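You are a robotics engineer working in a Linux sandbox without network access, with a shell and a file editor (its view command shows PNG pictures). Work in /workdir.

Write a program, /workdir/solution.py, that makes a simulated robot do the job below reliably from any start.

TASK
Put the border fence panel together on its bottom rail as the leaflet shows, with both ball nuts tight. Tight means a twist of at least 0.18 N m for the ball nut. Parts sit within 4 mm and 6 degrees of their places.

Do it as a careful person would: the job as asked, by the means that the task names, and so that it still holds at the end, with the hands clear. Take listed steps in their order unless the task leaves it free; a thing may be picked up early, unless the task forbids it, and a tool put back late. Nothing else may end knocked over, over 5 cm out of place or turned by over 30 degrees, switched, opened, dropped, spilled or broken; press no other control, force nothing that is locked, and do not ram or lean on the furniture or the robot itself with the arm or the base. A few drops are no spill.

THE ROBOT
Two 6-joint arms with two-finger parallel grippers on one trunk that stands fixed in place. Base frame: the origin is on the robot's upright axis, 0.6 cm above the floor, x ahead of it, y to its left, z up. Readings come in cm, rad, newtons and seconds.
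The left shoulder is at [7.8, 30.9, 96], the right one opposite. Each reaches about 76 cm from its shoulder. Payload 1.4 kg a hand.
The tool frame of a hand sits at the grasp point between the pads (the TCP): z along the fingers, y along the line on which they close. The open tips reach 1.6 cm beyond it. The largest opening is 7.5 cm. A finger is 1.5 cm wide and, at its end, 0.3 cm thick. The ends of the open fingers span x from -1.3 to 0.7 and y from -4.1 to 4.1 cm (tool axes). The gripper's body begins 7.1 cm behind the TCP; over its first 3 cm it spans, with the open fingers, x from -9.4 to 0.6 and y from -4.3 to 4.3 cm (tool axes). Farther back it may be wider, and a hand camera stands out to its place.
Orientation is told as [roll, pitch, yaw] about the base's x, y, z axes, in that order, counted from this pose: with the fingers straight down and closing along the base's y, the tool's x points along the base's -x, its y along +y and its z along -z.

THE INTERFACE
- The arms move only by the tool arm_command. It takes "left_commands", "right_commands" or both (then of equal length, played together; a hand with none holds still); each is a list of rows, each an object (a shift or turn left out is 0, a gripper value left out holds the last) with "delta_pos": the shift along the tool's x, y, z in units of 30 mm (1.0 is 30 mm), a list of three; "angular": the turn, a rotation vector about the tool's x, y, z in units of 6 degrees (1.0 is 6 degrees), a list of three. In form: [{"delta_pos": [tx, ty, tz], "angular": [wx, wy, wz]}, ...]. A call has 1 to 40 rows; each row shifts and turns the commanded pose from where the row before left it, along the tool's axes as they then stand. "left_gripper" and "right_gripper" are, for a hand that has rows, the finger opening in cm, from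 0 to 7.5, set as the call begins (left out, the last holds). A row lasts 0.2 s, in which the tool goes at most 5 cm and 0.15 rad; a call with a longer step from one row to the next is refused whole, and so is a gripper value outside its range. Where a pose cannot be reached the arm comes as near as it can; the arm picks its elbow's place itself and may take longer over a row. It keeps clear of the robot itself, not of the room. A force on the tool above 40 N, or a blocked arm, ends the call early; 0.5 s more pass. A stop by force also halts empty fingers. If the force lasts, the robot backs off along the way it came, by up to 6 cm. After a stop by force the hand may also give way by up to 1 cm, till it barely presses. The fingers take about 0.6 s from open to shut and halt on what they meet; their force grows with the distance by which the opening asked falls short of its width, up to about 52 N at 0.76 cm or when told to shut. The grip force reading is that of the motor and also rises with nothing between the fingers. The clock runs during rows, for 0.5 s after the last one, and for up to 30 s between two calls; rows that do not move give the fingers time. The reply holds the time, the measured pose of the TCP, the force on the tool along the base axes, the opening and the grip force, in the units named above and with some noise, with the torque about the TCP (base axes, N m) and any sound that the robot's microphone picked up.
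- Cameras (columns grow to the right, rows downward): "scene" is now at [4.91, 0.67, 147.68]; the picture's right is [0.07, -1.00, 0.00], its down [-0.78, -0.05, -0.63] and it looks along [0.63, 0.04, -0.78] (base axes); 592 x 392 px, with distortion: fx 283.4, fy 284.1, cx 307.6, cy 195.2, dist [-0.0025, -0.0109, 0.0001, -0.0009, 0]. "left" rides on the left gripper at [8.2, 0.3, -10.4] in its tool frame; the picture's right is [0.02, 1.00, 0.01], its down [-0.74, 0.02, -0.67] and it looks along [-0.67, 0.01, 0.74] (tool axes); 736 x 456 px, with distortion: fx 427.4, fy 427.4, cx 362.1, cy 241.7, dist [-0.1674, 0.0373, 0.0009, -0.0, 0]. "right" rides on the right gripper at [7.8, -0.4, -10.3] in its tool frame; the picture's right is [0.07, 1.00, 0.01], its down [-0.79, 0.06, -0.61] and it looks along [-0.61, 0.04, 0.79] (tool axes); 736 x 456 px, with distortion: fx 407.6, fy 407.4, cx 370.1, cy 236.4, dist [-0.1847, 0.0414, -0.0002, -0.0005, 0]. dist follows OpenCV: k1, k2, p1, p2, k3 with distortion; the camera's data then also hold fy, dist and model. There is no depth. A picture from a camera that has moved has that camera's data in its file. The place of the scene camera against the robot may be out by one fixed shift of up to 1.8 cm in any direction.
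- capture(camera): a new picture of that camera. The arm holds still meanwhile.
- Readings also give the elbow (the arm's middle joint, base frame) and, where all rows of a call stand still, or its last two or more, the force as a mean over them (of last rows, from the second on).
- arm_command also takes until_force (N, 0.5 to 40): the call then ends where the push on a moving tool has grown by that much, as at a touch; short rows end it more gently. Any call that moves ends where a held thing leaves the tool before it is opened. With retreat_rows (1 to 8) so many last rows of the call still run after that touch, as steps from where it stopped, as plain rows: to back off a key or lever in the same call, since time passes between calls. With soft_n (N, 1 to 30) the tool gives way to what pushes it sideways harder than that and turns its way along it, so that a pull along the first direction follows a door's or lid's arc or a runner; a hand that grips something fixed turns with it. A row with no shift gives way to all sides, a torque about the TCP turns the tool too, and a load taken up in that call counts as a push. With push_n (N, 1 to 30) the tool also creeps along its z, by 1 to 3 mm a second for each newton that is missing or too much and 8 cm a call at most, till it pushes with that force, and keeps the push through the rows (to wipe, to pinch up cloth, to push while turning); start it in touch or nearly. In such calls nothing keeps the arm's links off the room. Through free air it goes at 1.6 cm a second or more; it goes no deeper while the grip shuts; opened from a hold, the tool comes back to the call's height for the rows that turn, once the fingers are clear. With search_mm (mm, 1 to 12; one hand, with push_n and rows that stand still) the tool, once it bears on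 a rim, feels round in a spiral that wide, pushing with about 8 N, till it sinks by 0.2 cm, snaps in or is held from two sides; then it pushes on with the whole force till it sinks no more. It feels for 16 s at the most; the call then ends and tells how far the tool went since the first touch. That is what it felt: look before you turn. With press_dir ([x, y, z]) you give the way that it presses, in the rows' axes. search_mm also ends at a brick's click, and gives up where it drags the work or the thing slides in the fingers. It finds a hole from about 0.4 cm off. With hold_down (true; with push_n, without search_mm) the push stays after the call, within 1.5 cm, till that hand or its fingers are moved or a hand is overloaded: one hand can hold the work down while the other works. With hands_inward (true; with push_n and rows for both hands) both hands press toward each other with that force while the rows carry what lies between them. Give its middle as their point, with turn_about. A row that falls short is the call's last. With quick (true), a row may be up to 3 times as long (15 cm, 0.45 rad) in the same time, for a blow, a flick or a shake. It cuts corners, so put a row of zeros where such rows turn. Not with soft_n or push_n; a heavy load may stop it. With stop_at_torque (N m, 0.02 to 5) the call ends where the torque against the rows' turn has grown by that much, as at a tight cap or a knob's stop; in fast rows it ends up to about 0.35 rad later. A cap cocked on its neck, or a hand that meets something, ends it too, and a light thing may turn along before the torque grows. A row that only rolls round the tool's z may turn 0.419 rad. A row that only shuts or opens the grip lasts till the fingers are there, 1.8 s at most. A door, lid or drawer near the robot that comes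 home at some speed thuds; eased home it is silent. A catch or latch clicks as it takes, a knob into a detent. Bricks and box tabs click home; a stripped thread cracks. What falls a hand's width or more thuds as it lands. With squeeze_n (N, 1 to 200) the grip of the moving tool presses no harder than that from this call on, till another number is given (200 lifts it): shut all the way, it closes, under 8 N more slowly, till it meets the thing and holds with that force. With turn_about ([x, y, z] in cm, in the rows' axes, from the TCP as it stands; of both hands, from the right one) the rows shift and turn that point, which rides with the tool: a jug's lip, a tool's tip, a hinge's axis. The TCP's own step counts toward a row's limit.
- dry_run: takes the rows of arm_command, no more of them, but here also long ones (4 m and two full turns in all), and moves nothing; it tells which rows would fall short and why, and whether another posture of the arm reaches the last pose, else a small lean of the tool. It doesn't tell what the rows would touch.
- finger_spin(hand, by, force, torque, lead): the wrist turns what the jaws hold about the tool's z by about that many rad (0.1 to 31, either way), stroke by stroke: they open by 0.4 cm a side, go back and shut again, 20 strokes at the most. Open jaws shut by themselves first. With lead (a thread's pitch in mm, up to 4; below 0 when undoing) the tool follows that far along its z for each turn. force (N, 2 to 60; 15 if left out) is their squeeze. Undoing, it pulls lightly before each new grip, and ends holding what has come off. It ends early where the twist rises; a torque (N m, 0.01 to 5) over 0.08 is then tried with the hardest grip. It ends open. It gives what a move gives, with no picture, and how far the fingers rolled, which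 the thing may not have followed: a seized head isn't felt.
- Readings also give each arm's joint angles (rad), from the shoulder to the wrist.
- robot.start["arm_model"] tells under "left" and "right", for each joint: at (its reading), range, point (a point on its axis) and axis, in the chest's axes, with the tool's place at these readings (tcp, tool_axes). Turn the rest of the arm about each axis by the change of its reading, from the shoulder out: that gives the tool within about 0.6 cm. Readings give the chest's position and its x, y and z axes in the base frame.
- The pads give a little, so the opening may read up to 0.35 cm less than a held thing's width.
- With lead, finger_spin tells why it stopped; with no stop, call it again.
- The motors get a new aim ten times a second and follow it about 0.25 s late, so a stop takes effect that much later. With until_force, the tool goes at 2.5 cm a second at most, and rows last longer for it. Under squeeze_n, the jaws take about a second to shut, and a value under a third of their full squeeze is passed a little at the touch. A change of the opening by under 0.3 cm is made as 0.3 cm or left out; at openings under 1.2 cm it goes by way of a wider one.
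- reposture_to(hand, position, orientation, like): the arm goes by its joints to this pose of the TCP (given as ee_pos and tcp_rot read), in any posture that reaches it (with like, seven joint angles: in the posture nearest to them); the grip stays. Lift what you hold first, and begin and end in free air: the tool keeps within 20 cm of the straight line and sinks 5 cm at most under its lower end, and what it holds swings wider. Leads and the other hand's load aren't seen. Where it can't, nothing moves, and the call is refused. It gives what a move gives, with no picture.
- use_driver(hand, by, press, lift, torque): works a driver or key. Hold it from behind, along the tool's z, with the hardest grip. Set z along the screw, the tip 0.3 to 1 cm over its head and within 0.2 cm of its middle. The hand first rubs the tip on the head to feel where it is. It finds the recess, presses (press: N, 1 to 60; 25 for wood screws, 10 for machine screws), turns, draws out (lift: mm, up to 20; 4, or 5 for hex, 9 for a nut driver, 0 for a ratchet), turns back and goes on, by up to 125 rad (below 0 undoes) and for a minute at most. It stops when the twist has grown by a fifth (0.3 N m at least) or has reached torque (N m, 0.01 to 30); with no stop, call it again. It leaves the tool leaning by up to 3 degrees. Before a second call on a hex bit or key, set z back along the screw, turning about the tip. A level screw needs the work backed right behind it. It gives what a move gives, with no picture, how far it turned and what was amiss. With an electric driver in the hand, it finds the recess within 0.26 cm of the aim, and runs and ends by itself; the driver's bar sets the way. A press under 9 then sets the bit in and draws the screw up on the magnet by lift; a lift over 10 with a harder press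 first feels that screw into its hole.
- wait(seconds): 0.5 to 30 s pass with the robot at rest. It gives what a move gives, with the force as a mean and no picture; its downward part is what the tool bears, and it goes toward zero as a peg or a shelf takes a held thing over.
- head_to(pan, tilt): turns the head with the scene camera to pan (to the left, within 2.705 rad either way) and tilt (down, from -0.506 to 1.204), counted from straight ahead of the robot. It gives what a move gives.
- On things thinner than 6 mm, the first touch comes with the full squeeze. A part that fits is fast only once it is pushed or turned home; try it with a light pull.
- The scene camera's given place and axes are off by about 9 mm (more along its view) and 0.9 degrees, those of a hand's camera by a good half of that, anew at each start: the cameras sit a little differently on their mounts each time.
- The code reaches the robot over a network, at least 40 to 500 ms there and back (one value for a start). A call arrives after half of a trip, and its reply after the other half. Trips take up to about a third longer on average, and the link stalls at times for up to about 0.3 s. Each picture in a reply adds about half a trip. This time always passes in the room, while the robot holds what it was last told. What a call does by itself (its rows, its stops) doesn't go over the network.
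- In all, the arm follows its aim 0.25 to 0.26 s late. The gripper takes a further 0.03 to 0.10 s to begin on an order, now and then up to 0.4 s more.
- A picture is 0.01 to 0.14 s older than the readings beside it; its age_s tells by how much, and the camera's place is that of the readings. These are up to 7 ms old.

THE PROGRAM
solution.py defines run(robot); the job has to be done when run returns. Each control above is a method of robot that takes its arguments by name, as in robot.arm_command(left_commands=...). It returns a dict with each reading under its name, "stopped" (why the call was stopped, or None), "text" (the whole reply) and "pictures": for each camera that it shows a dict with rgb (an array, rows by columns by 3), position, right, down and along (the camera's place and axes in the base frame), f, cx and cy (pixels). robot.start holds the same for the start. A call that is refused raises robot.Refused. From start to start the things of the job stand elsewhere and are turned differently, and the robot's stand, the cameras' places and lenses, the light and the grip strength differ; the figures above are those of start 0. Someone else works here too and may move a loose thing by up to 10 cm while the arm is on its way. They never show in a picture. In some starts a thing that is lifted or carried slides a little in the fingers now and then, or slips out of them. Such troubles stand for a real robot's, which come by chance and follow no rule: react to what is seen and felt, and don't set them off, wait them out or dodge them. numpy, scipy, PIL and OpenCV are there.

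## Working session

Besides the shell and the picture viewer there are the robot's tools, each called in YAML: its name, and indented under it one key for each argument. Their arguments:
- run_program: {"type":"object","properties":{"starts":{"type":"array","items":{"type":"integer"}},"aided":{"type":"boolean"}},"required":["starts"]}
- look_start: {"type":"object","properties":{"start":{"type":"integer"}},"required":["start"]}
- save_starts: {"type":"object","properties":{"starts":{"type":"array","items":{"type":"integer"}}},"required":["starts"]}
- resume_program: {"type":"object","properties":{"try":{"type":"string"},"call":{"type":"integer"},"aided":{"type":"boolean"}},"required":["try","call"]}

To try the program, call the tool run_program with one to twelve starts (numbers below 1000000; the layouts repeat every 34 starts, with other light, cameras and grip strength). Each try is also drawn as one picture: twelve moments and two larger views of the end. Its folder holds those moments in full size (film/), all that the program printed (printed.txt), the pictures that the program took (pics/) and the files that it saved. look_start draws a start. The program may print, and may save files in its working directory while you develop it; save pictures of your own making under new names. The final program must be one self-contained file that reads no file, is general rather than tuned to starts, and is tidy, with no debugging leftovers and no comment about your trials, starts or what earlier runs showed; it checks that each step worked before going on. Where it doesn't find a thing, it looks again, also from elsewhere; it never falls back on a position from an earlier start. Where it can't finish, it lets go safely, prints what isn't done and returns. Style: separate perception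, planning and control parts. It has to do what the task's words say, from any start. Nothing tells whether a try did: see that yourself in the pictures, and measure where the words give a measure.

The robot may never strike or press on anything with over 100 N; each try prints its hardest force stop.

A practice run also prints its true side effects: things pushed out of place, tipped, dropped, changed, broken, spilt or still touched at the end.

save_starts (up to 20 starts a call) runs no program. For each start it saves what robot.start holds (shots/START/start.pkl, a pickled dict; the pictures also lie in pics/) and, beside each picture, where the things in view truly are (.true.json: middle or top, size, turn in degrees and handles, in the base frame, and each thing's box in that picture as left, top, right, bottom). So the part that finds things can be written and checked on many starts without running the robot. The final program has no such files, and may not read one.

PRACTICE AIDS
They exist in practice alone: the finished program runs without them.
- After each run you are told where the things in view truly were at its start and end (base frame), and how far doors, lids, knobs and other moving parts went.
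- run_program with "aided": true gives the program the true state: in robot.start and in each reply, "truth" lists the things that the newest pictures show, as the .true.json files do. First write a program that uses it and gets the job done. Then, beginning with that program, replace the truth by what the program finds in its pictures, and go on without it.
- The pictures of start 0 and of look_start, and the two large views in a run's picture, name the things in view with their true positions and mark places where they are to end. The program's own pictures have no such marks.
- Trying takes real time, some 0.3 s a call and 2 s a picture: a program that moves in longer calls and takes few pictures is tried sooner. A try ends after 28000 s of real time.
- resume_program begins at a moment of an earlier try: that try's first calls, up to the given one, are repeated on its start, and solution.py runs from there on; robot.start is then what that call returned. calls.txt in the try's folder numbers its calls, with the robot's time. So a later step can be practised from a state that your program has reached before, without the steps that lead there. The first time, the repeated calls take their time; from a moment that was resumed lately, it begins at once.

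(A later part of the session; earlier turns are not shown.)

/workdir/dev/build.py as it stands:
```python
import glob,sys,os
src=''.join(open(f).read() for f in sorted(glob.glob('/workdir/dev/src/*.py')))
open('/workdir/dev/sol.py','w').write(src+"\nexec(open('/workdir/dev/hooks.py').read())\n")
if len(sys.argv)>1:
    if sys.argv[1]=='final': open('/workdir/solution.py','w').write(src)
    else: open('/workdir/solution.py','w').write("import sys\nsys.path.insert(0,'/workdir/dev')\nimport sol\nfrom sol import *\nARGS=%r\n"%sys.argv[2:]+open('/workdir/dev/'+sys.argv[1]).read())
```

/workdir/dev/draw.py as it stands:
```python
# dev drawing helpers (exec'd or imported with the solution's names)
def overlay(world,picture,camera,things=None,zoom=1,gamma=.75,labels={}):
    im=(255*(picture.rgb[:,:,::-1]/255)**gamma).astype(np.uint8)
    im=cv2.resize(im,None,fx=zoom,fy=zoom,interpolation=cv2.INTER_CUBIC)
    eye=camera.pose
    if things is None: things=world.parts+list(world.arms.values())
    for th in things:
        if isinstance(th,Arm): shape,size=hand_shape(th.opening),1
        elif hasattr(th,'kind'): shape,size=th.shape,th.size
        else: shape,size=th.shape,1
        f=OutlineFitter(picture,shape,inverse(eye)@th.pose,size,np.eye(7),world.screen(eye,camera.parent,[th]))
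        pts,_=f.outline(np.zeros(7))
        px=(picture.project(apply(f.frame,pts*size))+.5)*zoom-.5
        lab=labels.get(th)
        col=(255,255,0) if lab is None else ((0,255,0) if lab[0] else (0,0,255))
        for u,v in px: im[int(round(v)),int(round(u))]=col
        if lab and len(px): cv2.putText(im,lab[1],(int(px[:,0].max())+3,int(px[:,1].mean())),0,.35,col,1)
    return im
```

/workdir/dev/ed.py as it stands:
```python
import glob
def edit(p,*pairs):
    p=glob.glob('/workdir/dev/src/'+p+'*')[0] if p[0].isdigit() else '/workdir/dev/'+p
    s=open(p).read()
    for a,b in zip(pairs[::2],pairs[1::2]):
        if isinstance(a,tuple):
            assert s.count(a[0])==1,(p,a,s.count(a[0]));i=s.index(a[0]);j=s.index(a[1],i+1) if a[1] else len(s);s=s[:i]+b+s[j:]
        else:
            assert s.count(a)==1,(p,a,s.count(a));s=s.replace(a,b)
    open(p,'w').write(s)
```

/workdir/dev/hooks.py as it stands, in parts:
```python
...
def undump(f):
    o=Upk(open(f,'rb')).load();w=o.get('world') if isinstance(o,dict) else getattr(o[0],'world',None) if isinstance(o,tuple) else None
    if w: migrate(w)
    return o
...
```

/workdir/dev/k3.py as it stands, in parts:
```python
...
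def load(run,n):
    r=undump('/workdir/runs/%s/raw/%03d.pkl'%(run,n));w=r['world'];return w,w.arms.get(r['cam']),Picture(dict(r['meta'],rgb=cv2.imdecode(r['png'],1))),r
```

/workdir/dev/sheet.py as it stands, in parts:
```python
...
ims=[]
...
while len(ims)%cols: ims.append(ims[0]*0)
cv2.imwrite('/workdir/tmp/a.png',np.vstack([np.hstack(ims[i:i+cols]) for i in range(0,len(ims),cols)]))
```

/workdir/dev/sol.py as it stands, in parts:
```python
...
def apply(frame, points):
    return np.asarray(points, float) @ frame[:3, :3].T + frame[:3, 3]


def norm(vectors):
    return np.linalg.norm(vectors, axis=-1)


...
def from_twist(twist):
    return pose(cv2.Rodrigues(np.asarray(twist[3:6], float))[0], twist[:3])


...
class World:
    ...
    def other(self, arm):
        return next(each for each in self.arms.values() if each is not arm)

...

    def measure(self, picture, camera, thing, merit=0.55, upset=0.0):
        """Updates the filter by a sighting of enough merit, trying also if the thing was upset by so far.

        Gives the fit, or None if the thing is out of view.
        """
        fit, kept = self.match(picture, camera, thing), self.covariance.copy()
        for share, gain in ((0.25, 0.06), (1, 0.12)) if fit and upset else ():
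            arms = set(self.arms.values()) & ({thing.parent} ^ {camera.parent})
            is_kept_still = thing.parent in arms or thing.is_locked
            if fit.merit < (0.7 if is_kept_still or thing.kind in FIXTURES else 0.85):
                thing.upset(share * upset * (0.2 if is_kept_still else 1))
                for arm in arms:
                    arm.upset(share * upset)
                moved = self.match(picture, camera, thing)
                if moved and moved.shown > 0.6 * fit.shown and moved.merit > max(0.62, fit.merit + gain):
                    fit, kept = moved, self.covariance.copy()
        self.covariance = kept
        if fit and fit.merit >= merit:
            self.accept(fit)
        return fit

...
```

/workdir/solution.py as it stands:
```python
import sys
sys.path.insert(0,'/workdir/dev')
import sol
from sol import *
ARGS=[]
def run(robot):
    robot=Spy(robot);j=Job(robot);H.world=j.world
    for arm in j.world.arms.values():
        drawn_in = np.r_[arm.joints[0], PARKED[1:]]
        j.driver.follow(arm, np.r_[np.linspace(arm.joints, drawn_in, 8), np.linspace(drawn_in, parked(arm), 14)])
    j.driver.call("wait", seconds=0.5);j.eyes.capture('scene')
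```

```bash
cd /workdir/dev; ./R 038_start3 170 300 "zzz" 260; cat hooks.py | head -120
```

```text
[170 331] pic 41 left d0.01/0.20 pl:1.00/0 ba:1.00/0 po:0.82/3 tw:0.87/3 pl:0.95/2 tw:0.86/7
[170 331] CHECKPOINT  real 474s
[170 331] MOVE plain picket left [49.58 46.07 88.84] cost 0.0 hold [-0.   -0.36 13.48] tilt 41 open 2.3 -8.4
[174 339] pic 42 left d0.08/0.15 bo:0.91/4 pl:0.74/10 sh:0.83/5 sh:0.72/1
[177 346] pic 43 right d0.27/0.16 bo:0.95/1 sh:1.00/25 pl:0.87/24 sh:0.90/4
[180 354] doubt 0.16768298178724422 true [-8.42  0.1  16.  ] yaw 1 tilt 0 | believed [-8.44  0.13 16.07] yaw 0.2 lean 0.8
[180 354] pic 44 right d0.04/0.16 bo:0.76/1 pl:0.81/1
[182 358]    settle 2 0.85 [ 2.06 -4.8  -0.35] -> [ 0.04 -0.04  0.02] F [ 2.8 -0.9 -0.3]
[183 360]    depth [ 0.17  0.11 -0.53] [ -3.31  11.82  19.04 -17.97   7.02 -11.18]
[187 365]    settle 4 1.14 [-2.34  4.73 -0.48] -> [0.05 0.01 0.28] F [-0.6  0.6 -0.4]
[188 367]    depth [ 0.08 -0.06 -0.74] [-4.28  8.19 14.14 -9.57 14.85 -8.74]
[194 375] PUT plain picket (-8.4, np.float64(0.41)) true [-8.36 -0.04 10.88] yaw 0 tilt 0 | believed [-8.3   0.06 10.88] yaw -1.0 lean 0.5
[194 375] pic 45 left d0.06/0.28 bo:0.90/1 pl:0.68/2 !sh:0.57/0
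[194 375] CHECKPOINT  real 555s
[195 375] MOVE plain picket left [50.77 29.87 83.99] cost 0.9 hold [-0.   -0.38 15.65] tilt 70 open 2.7 8.4
[195 375] pic 46 scene  !bo:0.92/5 !ba:0.84/2 !bo:0.90/1 !pu:0.78/12 !po:0.90/2 !po:0.80/1 !tw:0.94/1 !pl:1.00/0 !tw:0.91/1 !fi:0.86/0 !fi:0.80/0 !fi:0.91/1 !nu:0.94/1 !nu:0.29/0 !fi:0.89/0
[198 382] pic 47 left d0.07/0.21 pl:0.89/1 po:0.80/12 tw:0.79/2 tw:0.86/6
[201 386]    settle 3 1.42 [-0.03  0.27 -0.2 ] -> [-0.    0.15  0.04] F [-0.1 -0.8  0.6]
[203 389]    settle 1 1.06 [0.09 0.11 0.11] -> [ 0.01  0.11 -0.07] F [-0.2 -0.5 -1.4]
[209 396] pic 48 left d0.07/0.21 pl:0.90/1 !po:0.58/7 tw:0.89/5 tw:0.82/4
[209 396] CHECKPOINT  real 581s
[209 396] MOVE plain picket left [50.56 29.81 88.51] cost 0.8 hold [ 0.01 -0.42 15.84] tilt 71 open 2.3 8.4
[214 409] pic 49 left d0.00/0.22 pl:0.90/0
[217 416] pic 50 right d0.06/0.23 bo:0.99/1 sh:0.83/4 pl:0.98/2 pu:0.95/6 sh:0.74/3 fi:0.95/2
[220 422] doubt 0.04522623416765606 true [ 8.58  0.3  16.11] yaw 0 tilt 1 | believed [ 8.47  0.26 16.15] yaw 0.0 lean 0.7
[220 422] pic 51 right d0.11/0.15 bo:0.99/3 sh:0.80/2 pl:0.87/2 pu:0.88/18 pl:0.80/3 sh:0.82/1
[224 426]    settle 4 0.70 [-0.36 -0.01 -0.43] -> [-0.02  0.04 -0.07] F [ 1.  -1.2 -2.8]
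[225 428]    depth [ 0.13  0.19 -0.58] [  1.31  22.2   -0.17   5.4    4.14 -12.71]
[227 430]    settle 2 0.62 [-0.14 -0.22 -0.42] -> [ 0.03 -0.05  0.09] F [-1.4  1.7  0.3]
[228 432]    depth [ 0.03  0.08 -0.78] [  1.12  19.88  -0.66   6.03  -8.11 -12.6 ]
[234 439] PUT plain picket (8.4, np.float64(0.64)) true [ 8.5   0.1  10.88] yaw 0 tilt 0 | believed [ 8.32 -0.02 10.75] yaw -0.2 lean 0.7
[234 439] pic 52 left d0.05/0.28 pl:0.95/1 pl:0.99/2
[234 439] CHECKPOINT  real 655s
[235 439] MOVE twisted picket left [50.03 40.69 84.88] cost 0.0 hold [-0.   -0.19 16.15] tilt 28 open 2.7 -2.8
[235 439] pic 53 scene  !ba:0.73/5 !bo:0.83/0 !pu:0.83/2 !po:0.86/2 !po:0.76/1 !tw:0.94/2 !tw:0.96/1 !fi:0.84/0 !fi:0.92/1 !nu:0.94/1 !fi:0.92/0
[238 449] pic 54 left d0.24/0.37 bo:1.00/1 tw:0.85/9 ba:0.91/9 po:0.87/1 po:0.85/2 tw:0.87/3
[239 451]    settle 1 0.52 [0.05 0.25 0.38] -> [0.05 0.   0.14] F [-3.2 -2.  -3. ]
[243 456]    settle 3 1.19 [-0.02 -0.14  0.03] -> [-0.05  0.13  0.03] F [-2.2 -0.2 -0.2]
[249 462] pic 55 left d0.03/0.20 tw:0.81/1 ba:0.86/9 tw:0.88/3
[249 462] CHECKPOINT  real 682s
[249 462] MOVE twisted picket left [49.87 40.53 90.01] cost 0.0 hold [ 0.   -0.13 16.05] tilt 28 open 2.3 -2.8
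[253 470] pic 56 left d0.08/0.17 bo:0.92/2 tw:0.69/2 pl:0.91/3
[256 479] doubt 0.027651105405210052 true [-2.69  0.21 16.75] yaw 0 tilt 0 | believed [-2.79  0.18 16.75] yaw -0.0 lean 0.4
[256 479]    settle 0 0.64 [ 0.03  0.04 -0.05] -> [ 0.03  0.04 -0.05] F [ 4.21 -2.   -0.72]
[256 479] pic 57 right d0.07/0.16 bo:0.89/6 tw:0.82/9 pl:0.89/5 sh:0.93/2
[257 482]    depth [-0.11  0.06 -0.96] [ -1.23 -11.04   0.73  -0.9    6.62  -5.48]
[259 484]    settle 2 0.54 [-0.01 -0.11 -0.05] -> [ 0.01  0.02 -0.03] F [-4.4  1.1 -4.3]
[260 486]    depth [-0.06 -0.06 -0.63] [  4.27  -5.61   3.54  -3.43 -11.42  -5.77]
[266 493] PUT twisted picket (-2.8, np.float64(0.25)) true [-2.77  0.02 11.95] yaw 0 tilt 0 | believed [-2.78 -0.01 11.93] yaw -0.5 lean 0.3
[266 493] pic 58 left d0.09/0.25 bo:0.94/2 tw:0.84/1 !pl:0.68/1
[266 493] CHECKPOINT  real 727s
[267 493] MOVE twisted picket left [50.39 35.26 84.87] cost 0.1 hold [-0.   -0.26 17.7 ] tilt 40 open 2.7 2.8
[267 493] pic 59 scene  !bo:0.94/4 !ba:0.70/2 !bo:0.98/1 !pu:0.85/5 !po:0.86/2 !tw:0.98/1 !fi:0.77/1 !fi:0.80/0 !fi:0.91/1 !nu:0.91/1 !nu:0.81/1 !fi:0.89/1
[270 500] pic 60 left d0.05/0.21 tw:0.91/2 po:0.79/4
[271 501]    settle 1 0.48 [ 0.17 -0.1   0.2 ] -> [-0.09  0.02  0.07] F [-6.1 -0.7 -1.9]
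[274 506]    settle 2 0.76 [-0.09 -0.08 -0.22] -> [0.09 0.01 0.01] F [-6.5 -1.9 -1.6]
[280 512] pic 61 left d0.00/0.20 tw:0.90/6
[280 512] CHECKPOINT  real 750s
[280 512] MOVE twisted picket left [50.35 35.18 89.6 ] cost 0.0 hold [-0.   -0.43 17.74] tilt 40 open 2.3 2.8
[285 524] pic 62 left d0.05/0.20 bo:1.00/0 tw:0.96/1 pu:0.93/1 tw:0.92/1
[288 530] doubt 0.03971288685896327 true [ 2.62  0.16 16.85] yaw 1 tilt 1 | believed [ 2.56  0.16 16.86] yaw 0.2 lean 0.4
[288 530] pic 63 right d0.04/0.15 bo:0.91/1 sh:0.90/3 tw:0.82/2 pu:0.91/2 tw:0.79/1 sh:0.75/2 pl:0.91/1
[290 533]    settle 2 0.52 [ 0.04 -0.14 -0.15] -> [ 0.01 -0.02 -0.05] F [ 3.  -0.4 -0.7]
[291 535]    depth [-0.01  0.12 -0.74] [ 0.7  17.9   4.86 -6.28  9.19 -9.74]
[293 537]    settle 2 0.49 [-0.05 -0.17 -0.27] -> [ 0.02 -0.    0.03] F [-6.5  2.3 -4.5]
[294 539]    depth [ 0.03  0.1  -0.87] [ 1.97 17.51  0.75 -0.53  5.14 -9.52]
[300 546] PUT twisted picket (2.8, np.float64(0.26)) true [ 2.81  0.08 11.95] yaw 0 tilt 0 | believed [ 2.83  0.03 11.92] yaw -0.4 lean 0.2
[300 546] pic 64 left d0.02/0.26 bo:0.99/1 tw:0.82/0 pl:0.96/1 tw:0.87/2
[300 546] CHECKPOINT  real 807s
# dev hooks: logging, overlays, checkpoints. Exec'd inside the solution's namespace.
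import pickle,time,os,copy
np.set_printoptions(precision=2,suppress=True,linewidth=200)
exec(open('/workdir/dev/draw.py').read());exec(open('/workdir/dev/lay.py').read())
class H: calls=0;t=0;n=0;truth=[];labels={};world=None;shot=None;verbose=False;t0=time.time();pic=None;cam=None;reply=None
def log(*a):
    if '/runs/' not in os.getcwd(): return print(*a)
    with open('log.txt','a') as f: print('[%d %.0f]'%(H.calls,H.t),*a,file=f)
ALLK={k.name:k for k in list(globals().values()) if isinstance(k,Kind)}
ALLS=[s for st in LEAFLET_STEPS for s in st]
class Pk(pickle.Pickler):
    def persistent_id(s,o):
        if isinstance(o,Kind): return o.name
        if isinstance(o,Spy): return '@robot'
        if isinstance(o,Seat): return ALLS.index(o)
        if isinstance(o,Picture): return ('@pic',o.meta)
class Upk(pickle.Unpickler):
    def persistent_load(s,i):
        if isinstance(i,int): return ALLS[i]
        if isinstance(i,tuple): m=dict(i[1]);m['rgb']=np.zeros(m['shape'],np.uint8);return Picture(m)
        return getattr(H,'robot',None) if i=='@robot' else ALLK[i]
def dump(o,f):
    with open(f,'wb') as h: Pk(h).dump(o)
def migrate(w):
    for a in w.arms.values():
        if len(a.errors)==5:
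            at=a.slot.start+24;C=np.insert(np.insert(w.covariance,[at]*6,0,0),[at]*6,0,1);C[at:at+6,at:at+6]=np.eye(6)*.03**2;w.covariance=C;a.errors=np.insert(a.errors,4,0,0)
            for m in w.members:
                if m.slot.start>a.slot.start: m.slot=slice(m.slot.start+6,m.slot.stop+6)
            a.slot=slice(a.slot.start,a.slot.stop+6)
def undump(f):
    o=Upk(open(f,'rb')).load();w=o.get('world') if isinstance(o,dict) else getattr(o[0],'world',None) if isinstance(o,tuple) else None
    if w: migrate(w)
    return o
_pi=Picture.__init__
def _pinit(s,shot): _pi(s,shot);s.meta={k:v for k,v in shot.items() if k!='rgb'};s.meta['shape']=shot['rgb'].shape
Picture.__init__=_pinit
def flush_overlay():
    if H.pic is not None and H.world is not None:
        im=overlay(H.world,H.pic,H.cam,labels=H.labels,zoom=1 if H.pic.rgb.shape[1]>700 else 2)
        cv2.imwrite('p%03d_%d%s.jpg'%(H.n-1,H.calls,H.name[0]),im,[1,92])
        inn=''
        if H.name!='scene' and H.world.rail and getattr(H,'rel',None) is not None: inn='d%.2f/%.2f'%(norm((inverse(H.world.rail.pose)@H.world.arms[H.name].pose)[:3,3]-H.rel[0]),H.rel[1])
        log('pic',H.n-1,H.name,inn,' '.join('%s%s:%s'%('' if v[0] else '!',k.kind.name.replace('picket ','').replace('bud ','').replace('ball ','').replace('end ','')[:2] if hasattr(k,'kind') else 'hand',v[1]) for k,v in H.labels.items() if k in H.world.members))
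    H.pic=None;H.labels={}
class Spy:
    def __init__(s,r): s.r=r;s.start=r.start;s.Refused=r.Refused;H.robot=s;H.truth=r.start.get('truth') or []
    def __getattr__(s,name):
        def f(**kw):
            flush_overlay();H.calls+=1
            try: r=getattr(s.r,name)(**kw)
            except s.Refused as e: log('REFUSED',e);raise
            H.t=r.get('time',H.t);H.reply=r
            if r.get('truth'): H.truth=r['truth']
            if name=='capture':
                sh=r['pictures'][kw['camera']];H.name=kw['camera'];os.makedirs('raw',exist_ok=True);H.rel=None
                if H.name!='scene' and H.world and H.world.rail: a=H.world.arms[H.name];H.rel=(inverse(H.world.rail.pose)@a.pose)[:3,3],np.trace(H.world.doubt(a,H.world.rail,a.pose[:3,3]))**.5
                dump(dict(meta={k:v for k,v in sh.items() if k!='rgb'},png=cv2.imencode('.jpg',sh['rgb'],[1,97,cv2.IMWRITE_JPEG_SAMPLING_FACTOR,cv2.IMWRITE_JPEG_SAMPLING_FACTOR_444])[1],world=H.world,truth=H.truth,cam=kw['camera']),'raw/%03d.pkl'%H.n);H.n+=1
            else:
                extra=[l for l in r['text'].split('head pan')[-1].split('\n')[1:] if l.strip() and not l.startswith('truth')]
                if r.get('stopped') or extra: log('!!',name,r.get('stopped'),' | '.join(extra)[:400])
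            return r
        return f
_m=World.match
def _match(s,picture,camera,thing,*a,**k):
    f=_m(s,picture,camera,thing,*a,**k);H.pic,H.cam,H.world=picture,camera,s
    if f: H.labels[thing]=(False,'%.2f/%.0f'%(f.support,f.surprise));f.thing=thing
    return f
World.match=_match
_a=World.accept
def _accept(s,f): _a(s,f);H.labels[f.thing]=(True,'%.2f/%.0f'%(f.support,f.surprise))
World.accept=_accept
_s=Driver.settle
def _settle(s,arm,tool,point,tol,*a,**k):
    c=H.calls;rid=apply(inverse(arm.pose),point);e0=apply(tool,rid)-point;r=_s(s,arm,tool,point,tol,*a,**k)
    log('   settle',H.calls-c,'%.2f'%r,e0,'->',apply(tool,rid)-apply(arm.pose,rid),'F',arm.force);return r
Driver.settle=_settle
_p=Driver.play
def _play(s,arm,*a,**k):
    r=_p(s,arm,*a,**k)
    with open('joints.txt','a') as f: print(H.calls,'%.1f'%H.t,arm.name,arm.load.kind.name.replace(' ','_') if arm.load else '-',arm.opening,*['%.4f'%x for x in np.r_[arm.joints,arm.command-arm.joints,s.trails[arm].ways,arm.force,arm.moment]],file=f)
    return r
Driver.play=_play
def true_of(part):
    c=[t for t in H.truth if t['name']==part.kind.name]
    return min(c,key=lambda t:norm(np.array(t['centre'])-part.centre),default=None)
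def rel_truth(part):
    t,r=true_of(part),true_of(part.world.rail)
    if not t or not r: return 'no truth'
    yaw=wrap(r['yaw']*DEG+QUARTER,np.pi)-QUARTER;R=shift(*r['centre'][:2],r['foot_top_z'][0])@turn(Z,yaw);k=r['size'][0]/32
    return 'true %s yaw %.0f tilt %s | believed %s yaw %.1f lean %.1f'%(apply(inverse(R),t['centre'])/k,wrap(t['yaw']*DEG-yaw,QUARTER)/DEG,t['tilt'],apply(inverse(part.world.rail.pose),part.centre)/part.world.size,wrap(heading(part.pose)-heading(part.world.rail.pose),QUARTER)/DEG,lean(part.pose)/DEG)
def checkpoint(obj,tag):
    flush_overlay();dump((obj,H.calls,H.n),'ck_%d.pkl'%H.calls);log('CHECKPOINT',tag,'real %.0fs'%(time.time()-H.t0))
def restore(f):
    obj,H.calls,H.n=undump(f)
    for p in obj.world.parts:
        if p.seat: p.seat=next(s for s in ALLS if s.kind is p.kind and s.x==p.seat.x)
    return obj

def audit(w,tr):
    r=[t for t in tr if t['name']=='bottom rail'][0];yaw=wrap(r['yaw']*DEG+QUARTER,np.pi)-QUARTER
    T=shift(*r['centre'][:2],r['foot_top_z'][0])@turn(Z,yaw)@inverse(w.rail.pose);out=[];used=set();worst=0
    for t in tr:
        p=min(w.of_kind(BOTTOM_RAIL,*LOOSE_KINDS),key=lambda p:norm(apply(T,p.centre)-t['centre']));dd=norm(apply(T,p.centre)-t['centre'])
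        if dd>2: out.append('MISS %s %s'%(t['name'],np.round(t['centre'][:2])));continue
        used.add(p);worst=max(worst,dd);dy=wrap(heading(T@p.pose)-t['yaw']*DEG,p.kind.period)/DEG
        if p.kind.name!=t['name']: out.append('%s as %s'%(t['name'],p.kind.name+'?'*(2-p.certainty)))
        elif abs(lean(p.pose)/DEG-t['tilt'])>6 or abs(dy)>8 or p.certainty<2: out.append('%s%s lean %.0f/%s dyaw %.0f'%(t['name'],'?'*(2-p.certainty),lean(p.pose)/DEG,t['tilt'],dy))
    out+=['+%s%s%s %.0f'%(p.kind.name.split()[-1],'?'*(2-p.certainty),p.centre[:2].round(),lean(p.pose)/DEG) for p in w.parts if p not in used and p.kind not in FIXTURES]
    return 'k %.3f/%.3f worst %.1f; '%(w.size,r['size'][0]/32,worst)+'; '.join(out)
def start_no(): return int(os.getcwd().split('start')[-1].split('_')[0])
```

```bash
cd /workdir/dev; python3 - <<'E'
from ed import edit
edit('30',
'''                if moved and moved.shown > 0.6 * fit.shown and moved.merit > max(0.62, fit.merit + gain):
                    fit, kept = moved, self.covariance.copy()
''','''                is_better = moved and moved.shown > 0.6 * fit.shown and moved.merit > max(0.62, fit.merit + gain)
                if is_better and not self.has_strayed(thing, moved):
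                    fit, kept = moved, self.covariance.copy()
''',
'''    def measure(self, picture, camera, thing, merit=0.55, upset=0.0):
''','''    def has_strayed(self, part, fit):
        """Whether a fit has settled on a neighbour of the part."""
        centre = apply(part.pose @ from_twist(fit.change), part.shape.centre * part.size)
        return any(norm(other.centre - centre) < 1.6 for other in self.parts if other is not part and other.certainty == SURE)

    def measure(self, picture, camera, thing, merit=0.55, upset=0.0):
''')
E
for r in 47 1 21; do echo == $r; grep -n "open 0.0" -A14 ../runs/038_start$r/log.txt | grep -v CHECK | cut -c1-190 | head -16; done
```

```text
== 47
64:[133 309] MOVE picket shoe left [21.14 38.62 74.55] cost 5.5 hold [0.03 0.02 3.12] tilt 1 open 0.0 [20.79 47.61 73.66]
65-[133 309] pic 37 scene  !bo:0.94/7 !ba:0.84/0 !bo:0.93/0 !pu:0.85/1 !po:0.73/1 !pl:0.97/0 !fi:0.75/0 !nu:0.89/0
66-[137 327] pic 38 left d0.04/0.15 sh:0.97/11 ba:0.92/11 po:0.96/11 tw:0.94/3
67-[138 329]    settle 1 0.37 [0.24 0.16 0.25] -> [ 0.07  0.05 -0.01] F [-3.7 -0.4  0.4]
68-[139 331]    settle 0 0.36 [0.01 0.03 0.  ] -> [0.01 0.03 0.  ] F [-0.5  1.   3.1]
69-[144 341] pic 39 left d0.10/0.17 !sh:0.43/4 ba:0.93/4 pl:0.98/1
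70-[147 346] SETBACK the picket shoe did not come along
71-[147 346] pic 40 left d0.00/0.17 
73-[148 346] pic 41 scene  !bo:0.94/11 !ba:0.77/2 !bo:0.93/2 !pu:0.95/12 !po:0.90/0 !po:0.81/0 !pl:0.97/0 !pl:0.83/1 !tw:0.96/1 !tw:0.93/1 !nu:0.80/0 !fi:0.77/1 !nu:0.92/0 !fi:0.86/0 !fi:0.9
74-[149 355] !! arm_command None heard: thud, thud, thud, thud
75-[150 355] pic 42 scene  !bo:0.92/12 !ba:0.89/2 !bo:0.97/2 !pu:0.95/12 !po:0.93/1 !po:0.85/0 !pl:0.98/0 !pl:0.72/0 !tw:0.95/1 !tw:0.93/1 !nu:0.80/0 !fi:0.79/1 !nu:0.92/0 !fi:0.86/0 !fi:0.9
76-[153 362] pic 43 right d0.00/0.22 
77-[156 370] pic 44 left d0.06/0.18 ba:0.84/5 po:0.97/4 po:0.74/0 pl:0.99/0 pl:0.97/4 tw:0.89/2 tw:0.86/3
78-[159 378] pic 45 left d0.18/0.32 !ba:0.64/3 po:0.97/2 pl:0.94/2 tw:0.86/3 tw:0.71/2
== 1
80:[159 378] MOVE picket shoe left [41.58 39.57 75.01] cost 8.0 hold [0.74 0.19 3.11] tilt 28 open 0.0 [42.02 45.56 74.12]
81-[159 378] pic 45 scene  !bo:0.98/6 !ba:0.80/10 !bo:0.87/2 !pu:0.86/10 !po:0.69/1 !pl:0.83/0 !pl:0.79/1 !sh:0.52/1 !fi:0.88/1 !nu:0.82/0 !tw:0.77/2 !fi:0.82/1 !fi:0.89/0 !nu:0.93/0 !tw:0.8
82-[162 386]    settle 0 0.75 [ 0.07 -0.12 -0.13] -> [ 0.07 -0.12 -0.13] F [-0.57  0.51  2.26]
83-[162 386] pic 46 left d0.05/0.14 sh:1.00/10 ba:0.88/11 po:0.95/1 pl:0.93/1 tw:0.90/5
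84-[163 389]    settle 0 0.58 [ 0.04 -0.03  0.  ] -> [ 0.04 -0.03  0.  ] F [-2.3 -1.5  1.5]
85-[168 398] SETBACK the picket shoe did not come along
86-[168 398] pic 47 left d0.06/0.15 ba:0.86/15 pl:0.96/2 tw:0.87/25 sh:0.98/11
88-[169 398] pic 48 scene  !bo:0.98/6 !ba:0.76/2 !bo:0.87/1 !pu:0.86/10 !po:0.69/1 !pl:0.83/0 !pl:0.79/1 !fi:0.88/1 !nu:0.81/0 !tw:0.77/2 !fi:0.82/1 !fi:0.91/0 !nu:0.93/0 !tw:0.83/3 !sh:0.35
89-[172 435] pic 49 scene  !bo:0.94/6 !ba:0.79/10 !bo:0.96/11 !pu:0.86/8 !po:0.86/0 !po:0.71/1 !pl:0.85/0 !pl:0.80/1 !fi:0.87/0 !fi:0.88/1 !nu:0.80/0 !tw:0.77/2 !fi:0.82/1 !fi:0.91/0 !nu:0.9
90:[175 443] MOVE picket shoe left [41.51 41.91 75.57] cost 8.5 hold [-2.16  0.93  0.46] tilt 105 open 0.0 [39.93 46.81 75.57]
91-[175 443] pic 50 left d0.11/0.18 ba:0.94/3 po:0.91/3 pl:0.84/12 tw:0.74/13 sh:0.94/3
92-[178 450] pic 51 left d0.05/0.14 sh:0.98/3 ba:0.74/3 po:1.00/1 pl:0.87/0 tw:0.90/4
93-[179 452]    settle 1 0.59 [-0.02 -0.26  0.03] -> [0.06 0.12 0.01] F [ 1.7  1.6 -0.6]
94-[184 458]    settle 4 3.71 [-0.34 -0.07 -0.28] -> [-0.35 -0.18 -0.28] F [-0.5 -1.9  1.8]
95-[189 467] SETBACK the picket shoe did not come along
96-[189 467] pic 52 left d0.07/0.14 ba:0.77/1 pl:0.93/3 tw:0.92/17
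== 21
65:[144 295] MOVE picket shoe left [52.35 20.91 76.12] cost 7.7 hold [ 0.25 -0.79  2.96] tilt 31 open 0.0 [51.14 26.78 75.26]
66-[144 295] pic 38 scene  !bo:1.00/1 !ba:0.89/4 !bo:0.99/0 !pu:0.88/9 !po:0.96/0 !pl:0.39/0 !fi:0.94/0 !fi:0.91/1 !nu:0.95/0
67-[148 309] pic 39 left d0.05/0.18 ba:0.95/9 po:0.81/3 pl:1.00/2 tw:0.97/2 tw:0.84/7
68-[149 309] pic 40 left d0.00/0.11 ba:0.95/9 po:0.83/1 pl:1.00/1 tw:0.94/2 tw:0.82/3
69-[152 314] SETBACK the picket shoe is not to be seen where it was
70-[152 314] pic 41 left d0.04/0.17 sh:0.85/1 ba:0.73/4 po:0.89/13 po:0.92/0 pl:0.95/1 tw:0.91/3
72:[153 314] MOVE picket shoe left [52.31 20.91 76.13] cost 8.7 hold [-0.2  -0.71  3.04] tilt 27 open 0.0 [52.15 26.9  75.28]
73-[153 314] pic 42 scene  !bo:0.99/2 !ba:0.89/5 !bo:0.85/1 !pu:0.88/9 !po:0.89/1 !sh:0.82/1 !po:0.87/1 !pl:0.94/1 !pl:0.74/0 !tw:0.87/1 !fi:0.94/0 !fi:0.93/1 !nu:0.95/0 !tw:0.92/1
74-[156 322]    settle 0 0.62 [ 0.09 -0.11  0.07] -> [ 0.09 -0.11  0.07] F [-2.72 -0.2   0.86]
75-[156 322] pic 43 left d0.03/0.17 sh:1.00/9 !ba:0.66/8 po:0.90/6 pl:0.99/7
76-[157 324]    settle 0 0.39 [-0.01 -0.04  0.  ] -> [-0.01 -0.04  0.  ] F [0.  1.9 1.6]
77-[162 332] pic 44 left d0.53/0.18 sh:1.00/16 ba:0.88/7 po:1.00/0 pl:0.95/35
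79:[163 332] MOVE picket shoe left [52.43 21.02 76.12] cost 9.4 hold [ 0.35 -0.82  2.96] tilt 34 open 0.0 [51.24 26.89 75.27]
80-[163 332] pic 45 scene  !bo:0.99/5 !ba:0.91/6 !bo:0.85/1 !pu:0.89/9 !po:0.91/1 !sh:0.79/2 !po:0.88/1 !pl:0.85/1 !pl:0.64/0 !tw:0.91/1 !fi:0.94/0 !fi:0.91/1 !nu:0.95/0 !tw:0.93/1
81-[166 338] pic 46 left d0.04/0.17 ba:0.94/9 po:0.75/3 pl:0.97/1 tw:0.87/8
82-[167 338] pic 47 left d0.01/0.11 ba:0.92/8 po:0.75/3 pl:0.98/1 tw:0.86/7
```

```bash
cd /workdir/dev; cat src/60_driver.py
```

```text
# =============================================================================
# Control: moving the arms
# =============================================================================

ROW_SHIFT, ROW_TURN, MOST_ROWS = 3.0, 6 * DEG, 40
FRICTION = np.array([0.005, 0.0045, 0.003, 0.005, 0.0075, 0.007])
FRICTION_UNDER_LOAD = np.array([0, 0.001, 0.0014, 0.003, 0.003, 0])
SMALLEST_STEP = np.array([0.0025, 0.004, 0.005, 0.006, 0.007, 0.006])
STEP_NOISE = np.array([0.0012, 0.002, 0.0025, 0.0025, 0.0022, 0.0022])
TRAIL_NOISE = np.array([0.002, 0.004, 0.006, 0.004, 0.003, 0.003])
COMPLIANCE = 1 / np.array([80, 80, 80, 10, 10, 10])
JOINT_SETS = np.array(list(itertools.product((0, 1), repeat=6)))[1:]


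class Setback(Exception):
    """A step did not work out; it may be tried again."""


def row_lengths(way):
    """The steps between joint angles, as shares of what one row can do."""
    rows = inverse(forward(way[:-1])) @ forward(way[1:])
    return np.maximum(norm(rows[:, :3, 3]) / 4, Rotation.from_matrix(rows[:, :3, :3]).magnitude() / 0.15)


class Trail:
    """Learns how far each joint rests behind its command, by friction and by a load. What is left
    over shows that the robot's commanded pose has drifted from the one reckoned here."""

    def __init__(self, arm):
        self.arm = arm
        self.gains = np.ones((6, 2))
        self.covariance = np.tile(np.diag(np.square([0.4, 0.3, 0.004])), (6, 1, 1))
        self.ways = np.zeros(6)

    def terms(self, joints, ways):
        borne, load = np.zeros(6), self.arm.load
        if load:
            links = link_frames(joints)
            centre = apply(links[6] @ load.local, load.shape.centre)
            borne = joint_twists(links, shift(*centre))[2] * 0.0981 * load.kind.mass * load.world.size ** 3
        friction = FRICTION + FRICTION_UNDER_LOAD * np.abs(gravity_torques(joints) - borne)
        return np.c_[ways * friction, borne * COMPLIANCE]

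    def lead(self, joints, ways):
        return (self.terms(joints, ways) * self.gains).sum(axis=1)

    def learn(self, moved):
        arm = self.arm
        terms = np.c_[self.terms(arm.joints, self.ways), np.ones(6)] * moved[:, None]
        cross = np.einsum("jab,jb->ja", self.covariance, terms)
        variance = (cross * terms).sum(axis=1) + TRAIL_NOISE ** 2
        miss = (arm.command - arm.joints - self.lead(arm.joints, self.ways)) / np.sqrt(variance)
        change = cross * (miss.clip(-3, 3) / np.sqrt(variance))[:, None]
        self.gains, arm.command = (self.gains + change[:, :2]).clip(0.3, 3.0), arm.command - change[:, 2]
        self.covariance -= cross[:, :, None] * cross[:, None] / variance[:, None, None]
        self.covariance += np.diag(np.square([0.03, 0.02, 0]))

    def admit_drift(self, spread):
        self.covariance[:, 2, 2] += spread ** 2


class Driver:
    """Turns wished poses into rows for the robot, and keeps the arms' readings fresh."""

    def __init__(self, robot, world):
        self.robot, self.world = robot, world
        self.trails = {arm: Trail(arm) for arm in world.arms.values()}
        self.is_still = True

    def call(self, name, **arguments):
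        try:
            reply = getattr(self.robot, name)(**arguments)
        except self.robot.Refused as refusal:
            raise Setback(f"{name} was refused: {refusal}") from refusal
        for arm in self.world.arms.values():
            arm.read(reply)
        return reply

    def play(self, arm, commands, opening=None, **options):
        """Plays joint commands, one to a row as far as a row goes. Tells whether all were carried out."""
        way = np.vstack([arm.command, commands])
        commands = [command for start, stop, length in zip(way, way[1:], row_lengths(way))
                    for command in np.linspace(start, stop, int(length / 0.97) + 2)[1:]]
        for first in range(0, len(commands), MOST_ROWS):
            some = commands[first:first + MOST_ROWS]
            tools = forward(np.vstack([arm.command, some]))
            steps = [to_twist(step) for step in inverse(tools[:-1]) @ tools[1:]]
            options[f"{arm.name}_commands"] = [
                {"delta_pos": (step[:3] / ROW_SHIFT).tolist(), "angular": (step[3:] / ROW_TURN).tolist()}
                for step in steps]
            if opening is not None:
                options[f"{arm.name}_gripper"] = float(np.clip(opening, 0, FULL_OPENING))
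            reply = self.call("arm_command", **options)
            self.is_still, arm.command = np.abs(some[-1] - arm.command).max() < 0.06, np.array(some[-1])
            self.trails[arm].admit_drift(0.0003 * np.sqrt(len(some)) + 0.001 * (opening is not None))
            if reply["stopped"] or "out of reach" in reply["text"]:
                arm.command = arm.joints
                self.trails[arm].admit_drift(0.01)
                return False
        return True

    def follow(self, arm, way, opening=None, free=True, strain=0.0, **options):
        """Leads the joints along a way, with commands that run ahead by what they trail and by the strain."""
        trail, at, commands = self.trails[arm], arm.joints, []
        turned_at = at
        for joints in way:
            moves = np.abs(joints - at) > 0.3 * SMALLEST_STEP
            ways = np.where(moves, np.sign(joints - at), trail.ways)
            turned_at = np.where(ways != trail.ways, at, turned_at)
            trail.ways, at = ways, np.where(moves, joints, at)
            commands.append(joints + trail.lead(joints, ways))
        done = self.play(arm, np.add(commands, strain), opening, **options)
        if done and free:
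            trail.learn((arm.joints - turned_at) * trail.ways > 0.003)
        return done

    def travel(self, arm, goal, opening=None):
        """Goes to the joint angles by a free path."""
        path = plan_path(self.world, arm, goal) if np.isfinite(goal).all() else None
        if path is None:
            raise Setback(f"the {arm.name} arm finds no way")
        way = []
        for start, stop in zip(path, path[1:]):
            for count in itertools.count(2):
                steps = np.minimum(np.minimum(np.arange(count) + 1, np.arange(count)[::-1] + 0.4) / 2.5, 1)
                leg = start + np.r_[0, np.cumsum(steps)][:, None] / steps.sum() * (stop - start)
                if row_lengths(leg).max() < 0.85:
                    break
            way += list(leg[1:])
        if not self.follow(arm, way, opening):
            raise Setback(f"the {arm.name} arm was stopped on its way")

    def glide(self, arm, tool, step=0.7, **options):
        """Goes straight to a tool pose."""
        twist = to_twist(inverse(arm.pose) @ tool)
        count = int(max(norm(twist[:3]) / step, norm(twist[3:]) / 0.06)) + 2
        way = arm.solve(np.array([between(arm.pose, tool, share) for share in np.linspace(0, 1, count + 1)]))
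        if arm.joint_room(way).min() < -0.02:
            raise Setback(f"the {arm.name} arm cannot reach that far")
        way += (arm.joints - way[0]) * np.linspace(1, 0, count + 1)[:, None]
        return self.follow(arm, way[1:], **options)

    def settle(self, arm, tool, point, tolerances, tries=8, free=True):
        """Nudges the joints till the tool has the pose, judged in world axes at a point riding on it.

        A joint that sticks moves only by jumps, so each nudge uses the set of
        joints that is likely to leave the least error.
        """
        trail, riding = self.trails[arm], apply(inverse(arm.pose), point)
        boost = np.zeros(6)
        if norm(apply(tool, riding) - point) > 0.8 or norm(to_twist(inverse(arm.pose) @ tool)[3:]) > 0.08:
            self.glide(arm, tool, free=free)
        for attempt in range(tries + 1):
            now = arm.pose
            miss = np.r_[apply(tool, riding) - apply(now, riding), to_twist(tool @ inverse(now))[3:]] / tolerances
            if norm(miss) < 1 + 0.07 * attempt or attempt == tries:
                return norm(miss)
            twists = joint_twists(arm.links(arm.joints), shift(*apply(now, riding))) / np.array(tolerances)[:, None]
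            chosen = twists * JOINT_SETS[:, None]
            steps = np.linalg.pinv(chosen) @ miss * JOINT_SETS
            steps = np.sign(steps) * np.clip(np.abs(steps), SMALLEST_STEP, 0.03)
            step = steps[np.argmin(norm(miss - steps @ twists.T) ** 2 + ((chosen * STEP_NOISE) ** 2).sum(axis=(1, 2)))]
            boost *= np.sign(step) == trail.ways
            trail.ways, before = np.where(step != 0, np.sign(step), trail.ways), arm.joints
            resting = np.clip(arm.command - before, trail.lead(before, -0.8), trail.lead(before, 0.8))
            command = before + np.where(step != 0, step + trail.lead(before, trail.ways) + boost * trail.ways, resting)
            self.play(arm, [(arm.command + command) / 2, command] if norm(step) > 0.02 else [command])
            moved = (arm.joints - before) * np.sign(step) > 0.0015
            boost = np.where(moved, 0, np.minimum(boost + 0.4 * np.abs(step), 0.015))
            if free:
                trail.learn(moved)

    def press(self, arm, tools, point, forces):
        """Goes through the tool poses while a point that rides on the tool pushes with these forces (N)."""
        riding, way = apply(inverse(arm.pose), point), arm.solve(tools)
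        if arm.joint_room(way).min() < -0.02:
            raise Setback(f"the {arm.name} arm cannot reach that far")
        levers = np.array([joint_twists(arm.links(joints), shift(*apply(tool, riding)))[:3] / 100
                           for joints, tool in zip(way, tools)])
        torques = (levers * np.broadcast_to(forces, (len(way), 3))[..., None]).sum(axis=1)
        self.follow(arm, way, free=False, strain=torques * COMPLIANCE)

    def relax(self, arm):
        """Stops pushing and bearing: the hand gives way to what it holds."""
        for _ in range(3):
            friction = self.trails[arm].lead(arm.joints, 1) - self.trails[arm].lead(arm.joints, 0)
            if (np.abs(arm.command - arm.joints) < 0.008 + friction).all():
                break
            self.play(arm, [(arm.command + arm.joints) / 2, arm.joints])

    def rest(self, arm):
        """After a long move the joints creep on for a moment."""
        if not self.is_still:
            self.play(arm, [arm.command])

    def grip(self, arm, opening, **options):
        """Sets the fingers and waits till they are at rest."""
        self.play(arm, [arm.command], opening, **options)
        for _ in range(3):
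            before = arm.opening
            if opening and abs(before - opening) < 0.3:
                break
            self.play(arm, [arm.command])
            if abs(arm.opening - before) < 0.03:
                break
```

```bash
cd /workdir/dev; cat sheet.py; cat > sh2.py <<'E'
# sh2.py cols width run:idx ... (raw pictures; idx+o for overlay)
import sys,cv2,glob,numpy as np
from sol import *
cols,wd=int(sys.argv[1]),int(sys.argv[2]);ims=[]
for a in sys.argv[3:]:
    r,i=a.split(':');o=i.endswith('o');i=int(i.strip('o'))
    if o: im=cv2.imread(glob.glob('/workdir/runs/%s/p%03d_*'%(r,i))[0])
    else: im=cv2.imdecode(undump('/workdir/runs/%s/raw/%03d.pkl'%(r,i))['png'],1)[...,::-1]
    im=cv2.resize(np.ascontiguousarray(im),(wd,wd*456//736),interpolation=cv2.INTER_AREA);im=(255*(im/255)**.75).astype(np.uint8);cv2.putText(im,a,(3,14),0,.45,(0,255,255),1);ims.append(im)
while len(ims)%cols: ims.append(ims[0]*0)
cv2.imwrite('/workdir/tmp/a.png',np.vstack([np.hstack(ims[i:i+cols]) for i in range(0,len(ims),cols)]))
E
python3 build.py; python3 sh2.py 3 560 038_start47:38 038_start47:39 038_start47:40 038_start1:46 038_start1:47 038_start1:51 038_start21:43 038_start21:44 038_start21:47; ./J 038_start47 139 143; ./J 038_start1 163 167
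```

```text
import sys,cv2,numpy as np,glob
# sheet.py dir cols width idx...
d=sys.argv[1];cols=int(sys.argv[2]);w=int(sys.argv[3]);idx=[]
for a in sys.argv[4:]:
    if '-' in a: x,y=a.split('-');idx+=range(int(x),int(y)+1)
    else: idx.append(int(a))
ims=[]
for i in idx:
    f=glob.glob(f'{d}/p{i:03d}*.*')
    if not f: continue
    im=cv2.resize(cv2.imread(f[0]),(w,int(w*456/736)),interpolation=cv2.INTER_AREA if w<736 else cv2.INTER_CUBIC);cv2.putText(im,f[0].split('/')[-1][1:-4],(3,14),0,.5,(0,255,255),1);ims.append(im)
while len(ims)%cols: ims.append(ims[0]*0)
cv2.imwrite('/workdir/tmp/a.png',np.vstack([np.hstack(ims[i:i+cols]) for i in range(0,len(ims),cols)]))
139 l 0.0 0.270 -0.005 1.209 0.276 0.003 1.368 | 4 3 10 -9 4 8 | F -0 1 3
140 l 0.0 0.721 0.154 1.058 0.284 -0.040 1.824 | 3 16 3 -20 19 2 | F -1 -4 4
141 l 0.0 0.716 0.068 1.033 0.403 -0.048 1.827 | -1 -10 -12 5 0 3 | F 1 -1 -4
142 l 0.0 0.723 -0.024 0.992 0.510 -0.005 1.817 | -2 -15 -7 3 10 -7 | F 0 -0 -4
143 l 0.0 0.723 -0.024 0.992 0.510 -0.005 1.817 | 0 -13 -7 4 9 -7 | F 0 0 -3
163 l 0.0 0.396 0.327 0.872 -0.199 -0.032 -0.958 | -4 10 -3 -20 -3 -2 | F -2 -2 2
164 l 0.0 0.567 0.440 0.750 -0.133 -0.100 -0.796 | 4 12 -11 13 2 4 | F -2 -2 2
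165 l 0.0 0.560 0.370 0.736 -0.052 -0.101 -0.796 | 0 -11 -10 13 -6 4 | F -0 -0 -3
166 l 0.0 0.576 0.248 0.755 0.007 -0.104 -0.792 | 7 -6 8 5 -13 6 | F 3 1 -2
167 l 0.0 0.576 0.248 0.755 0.007 -0.104 -0.792 | 6 -8 8 6 -11 5 | F 3 1 -1
```

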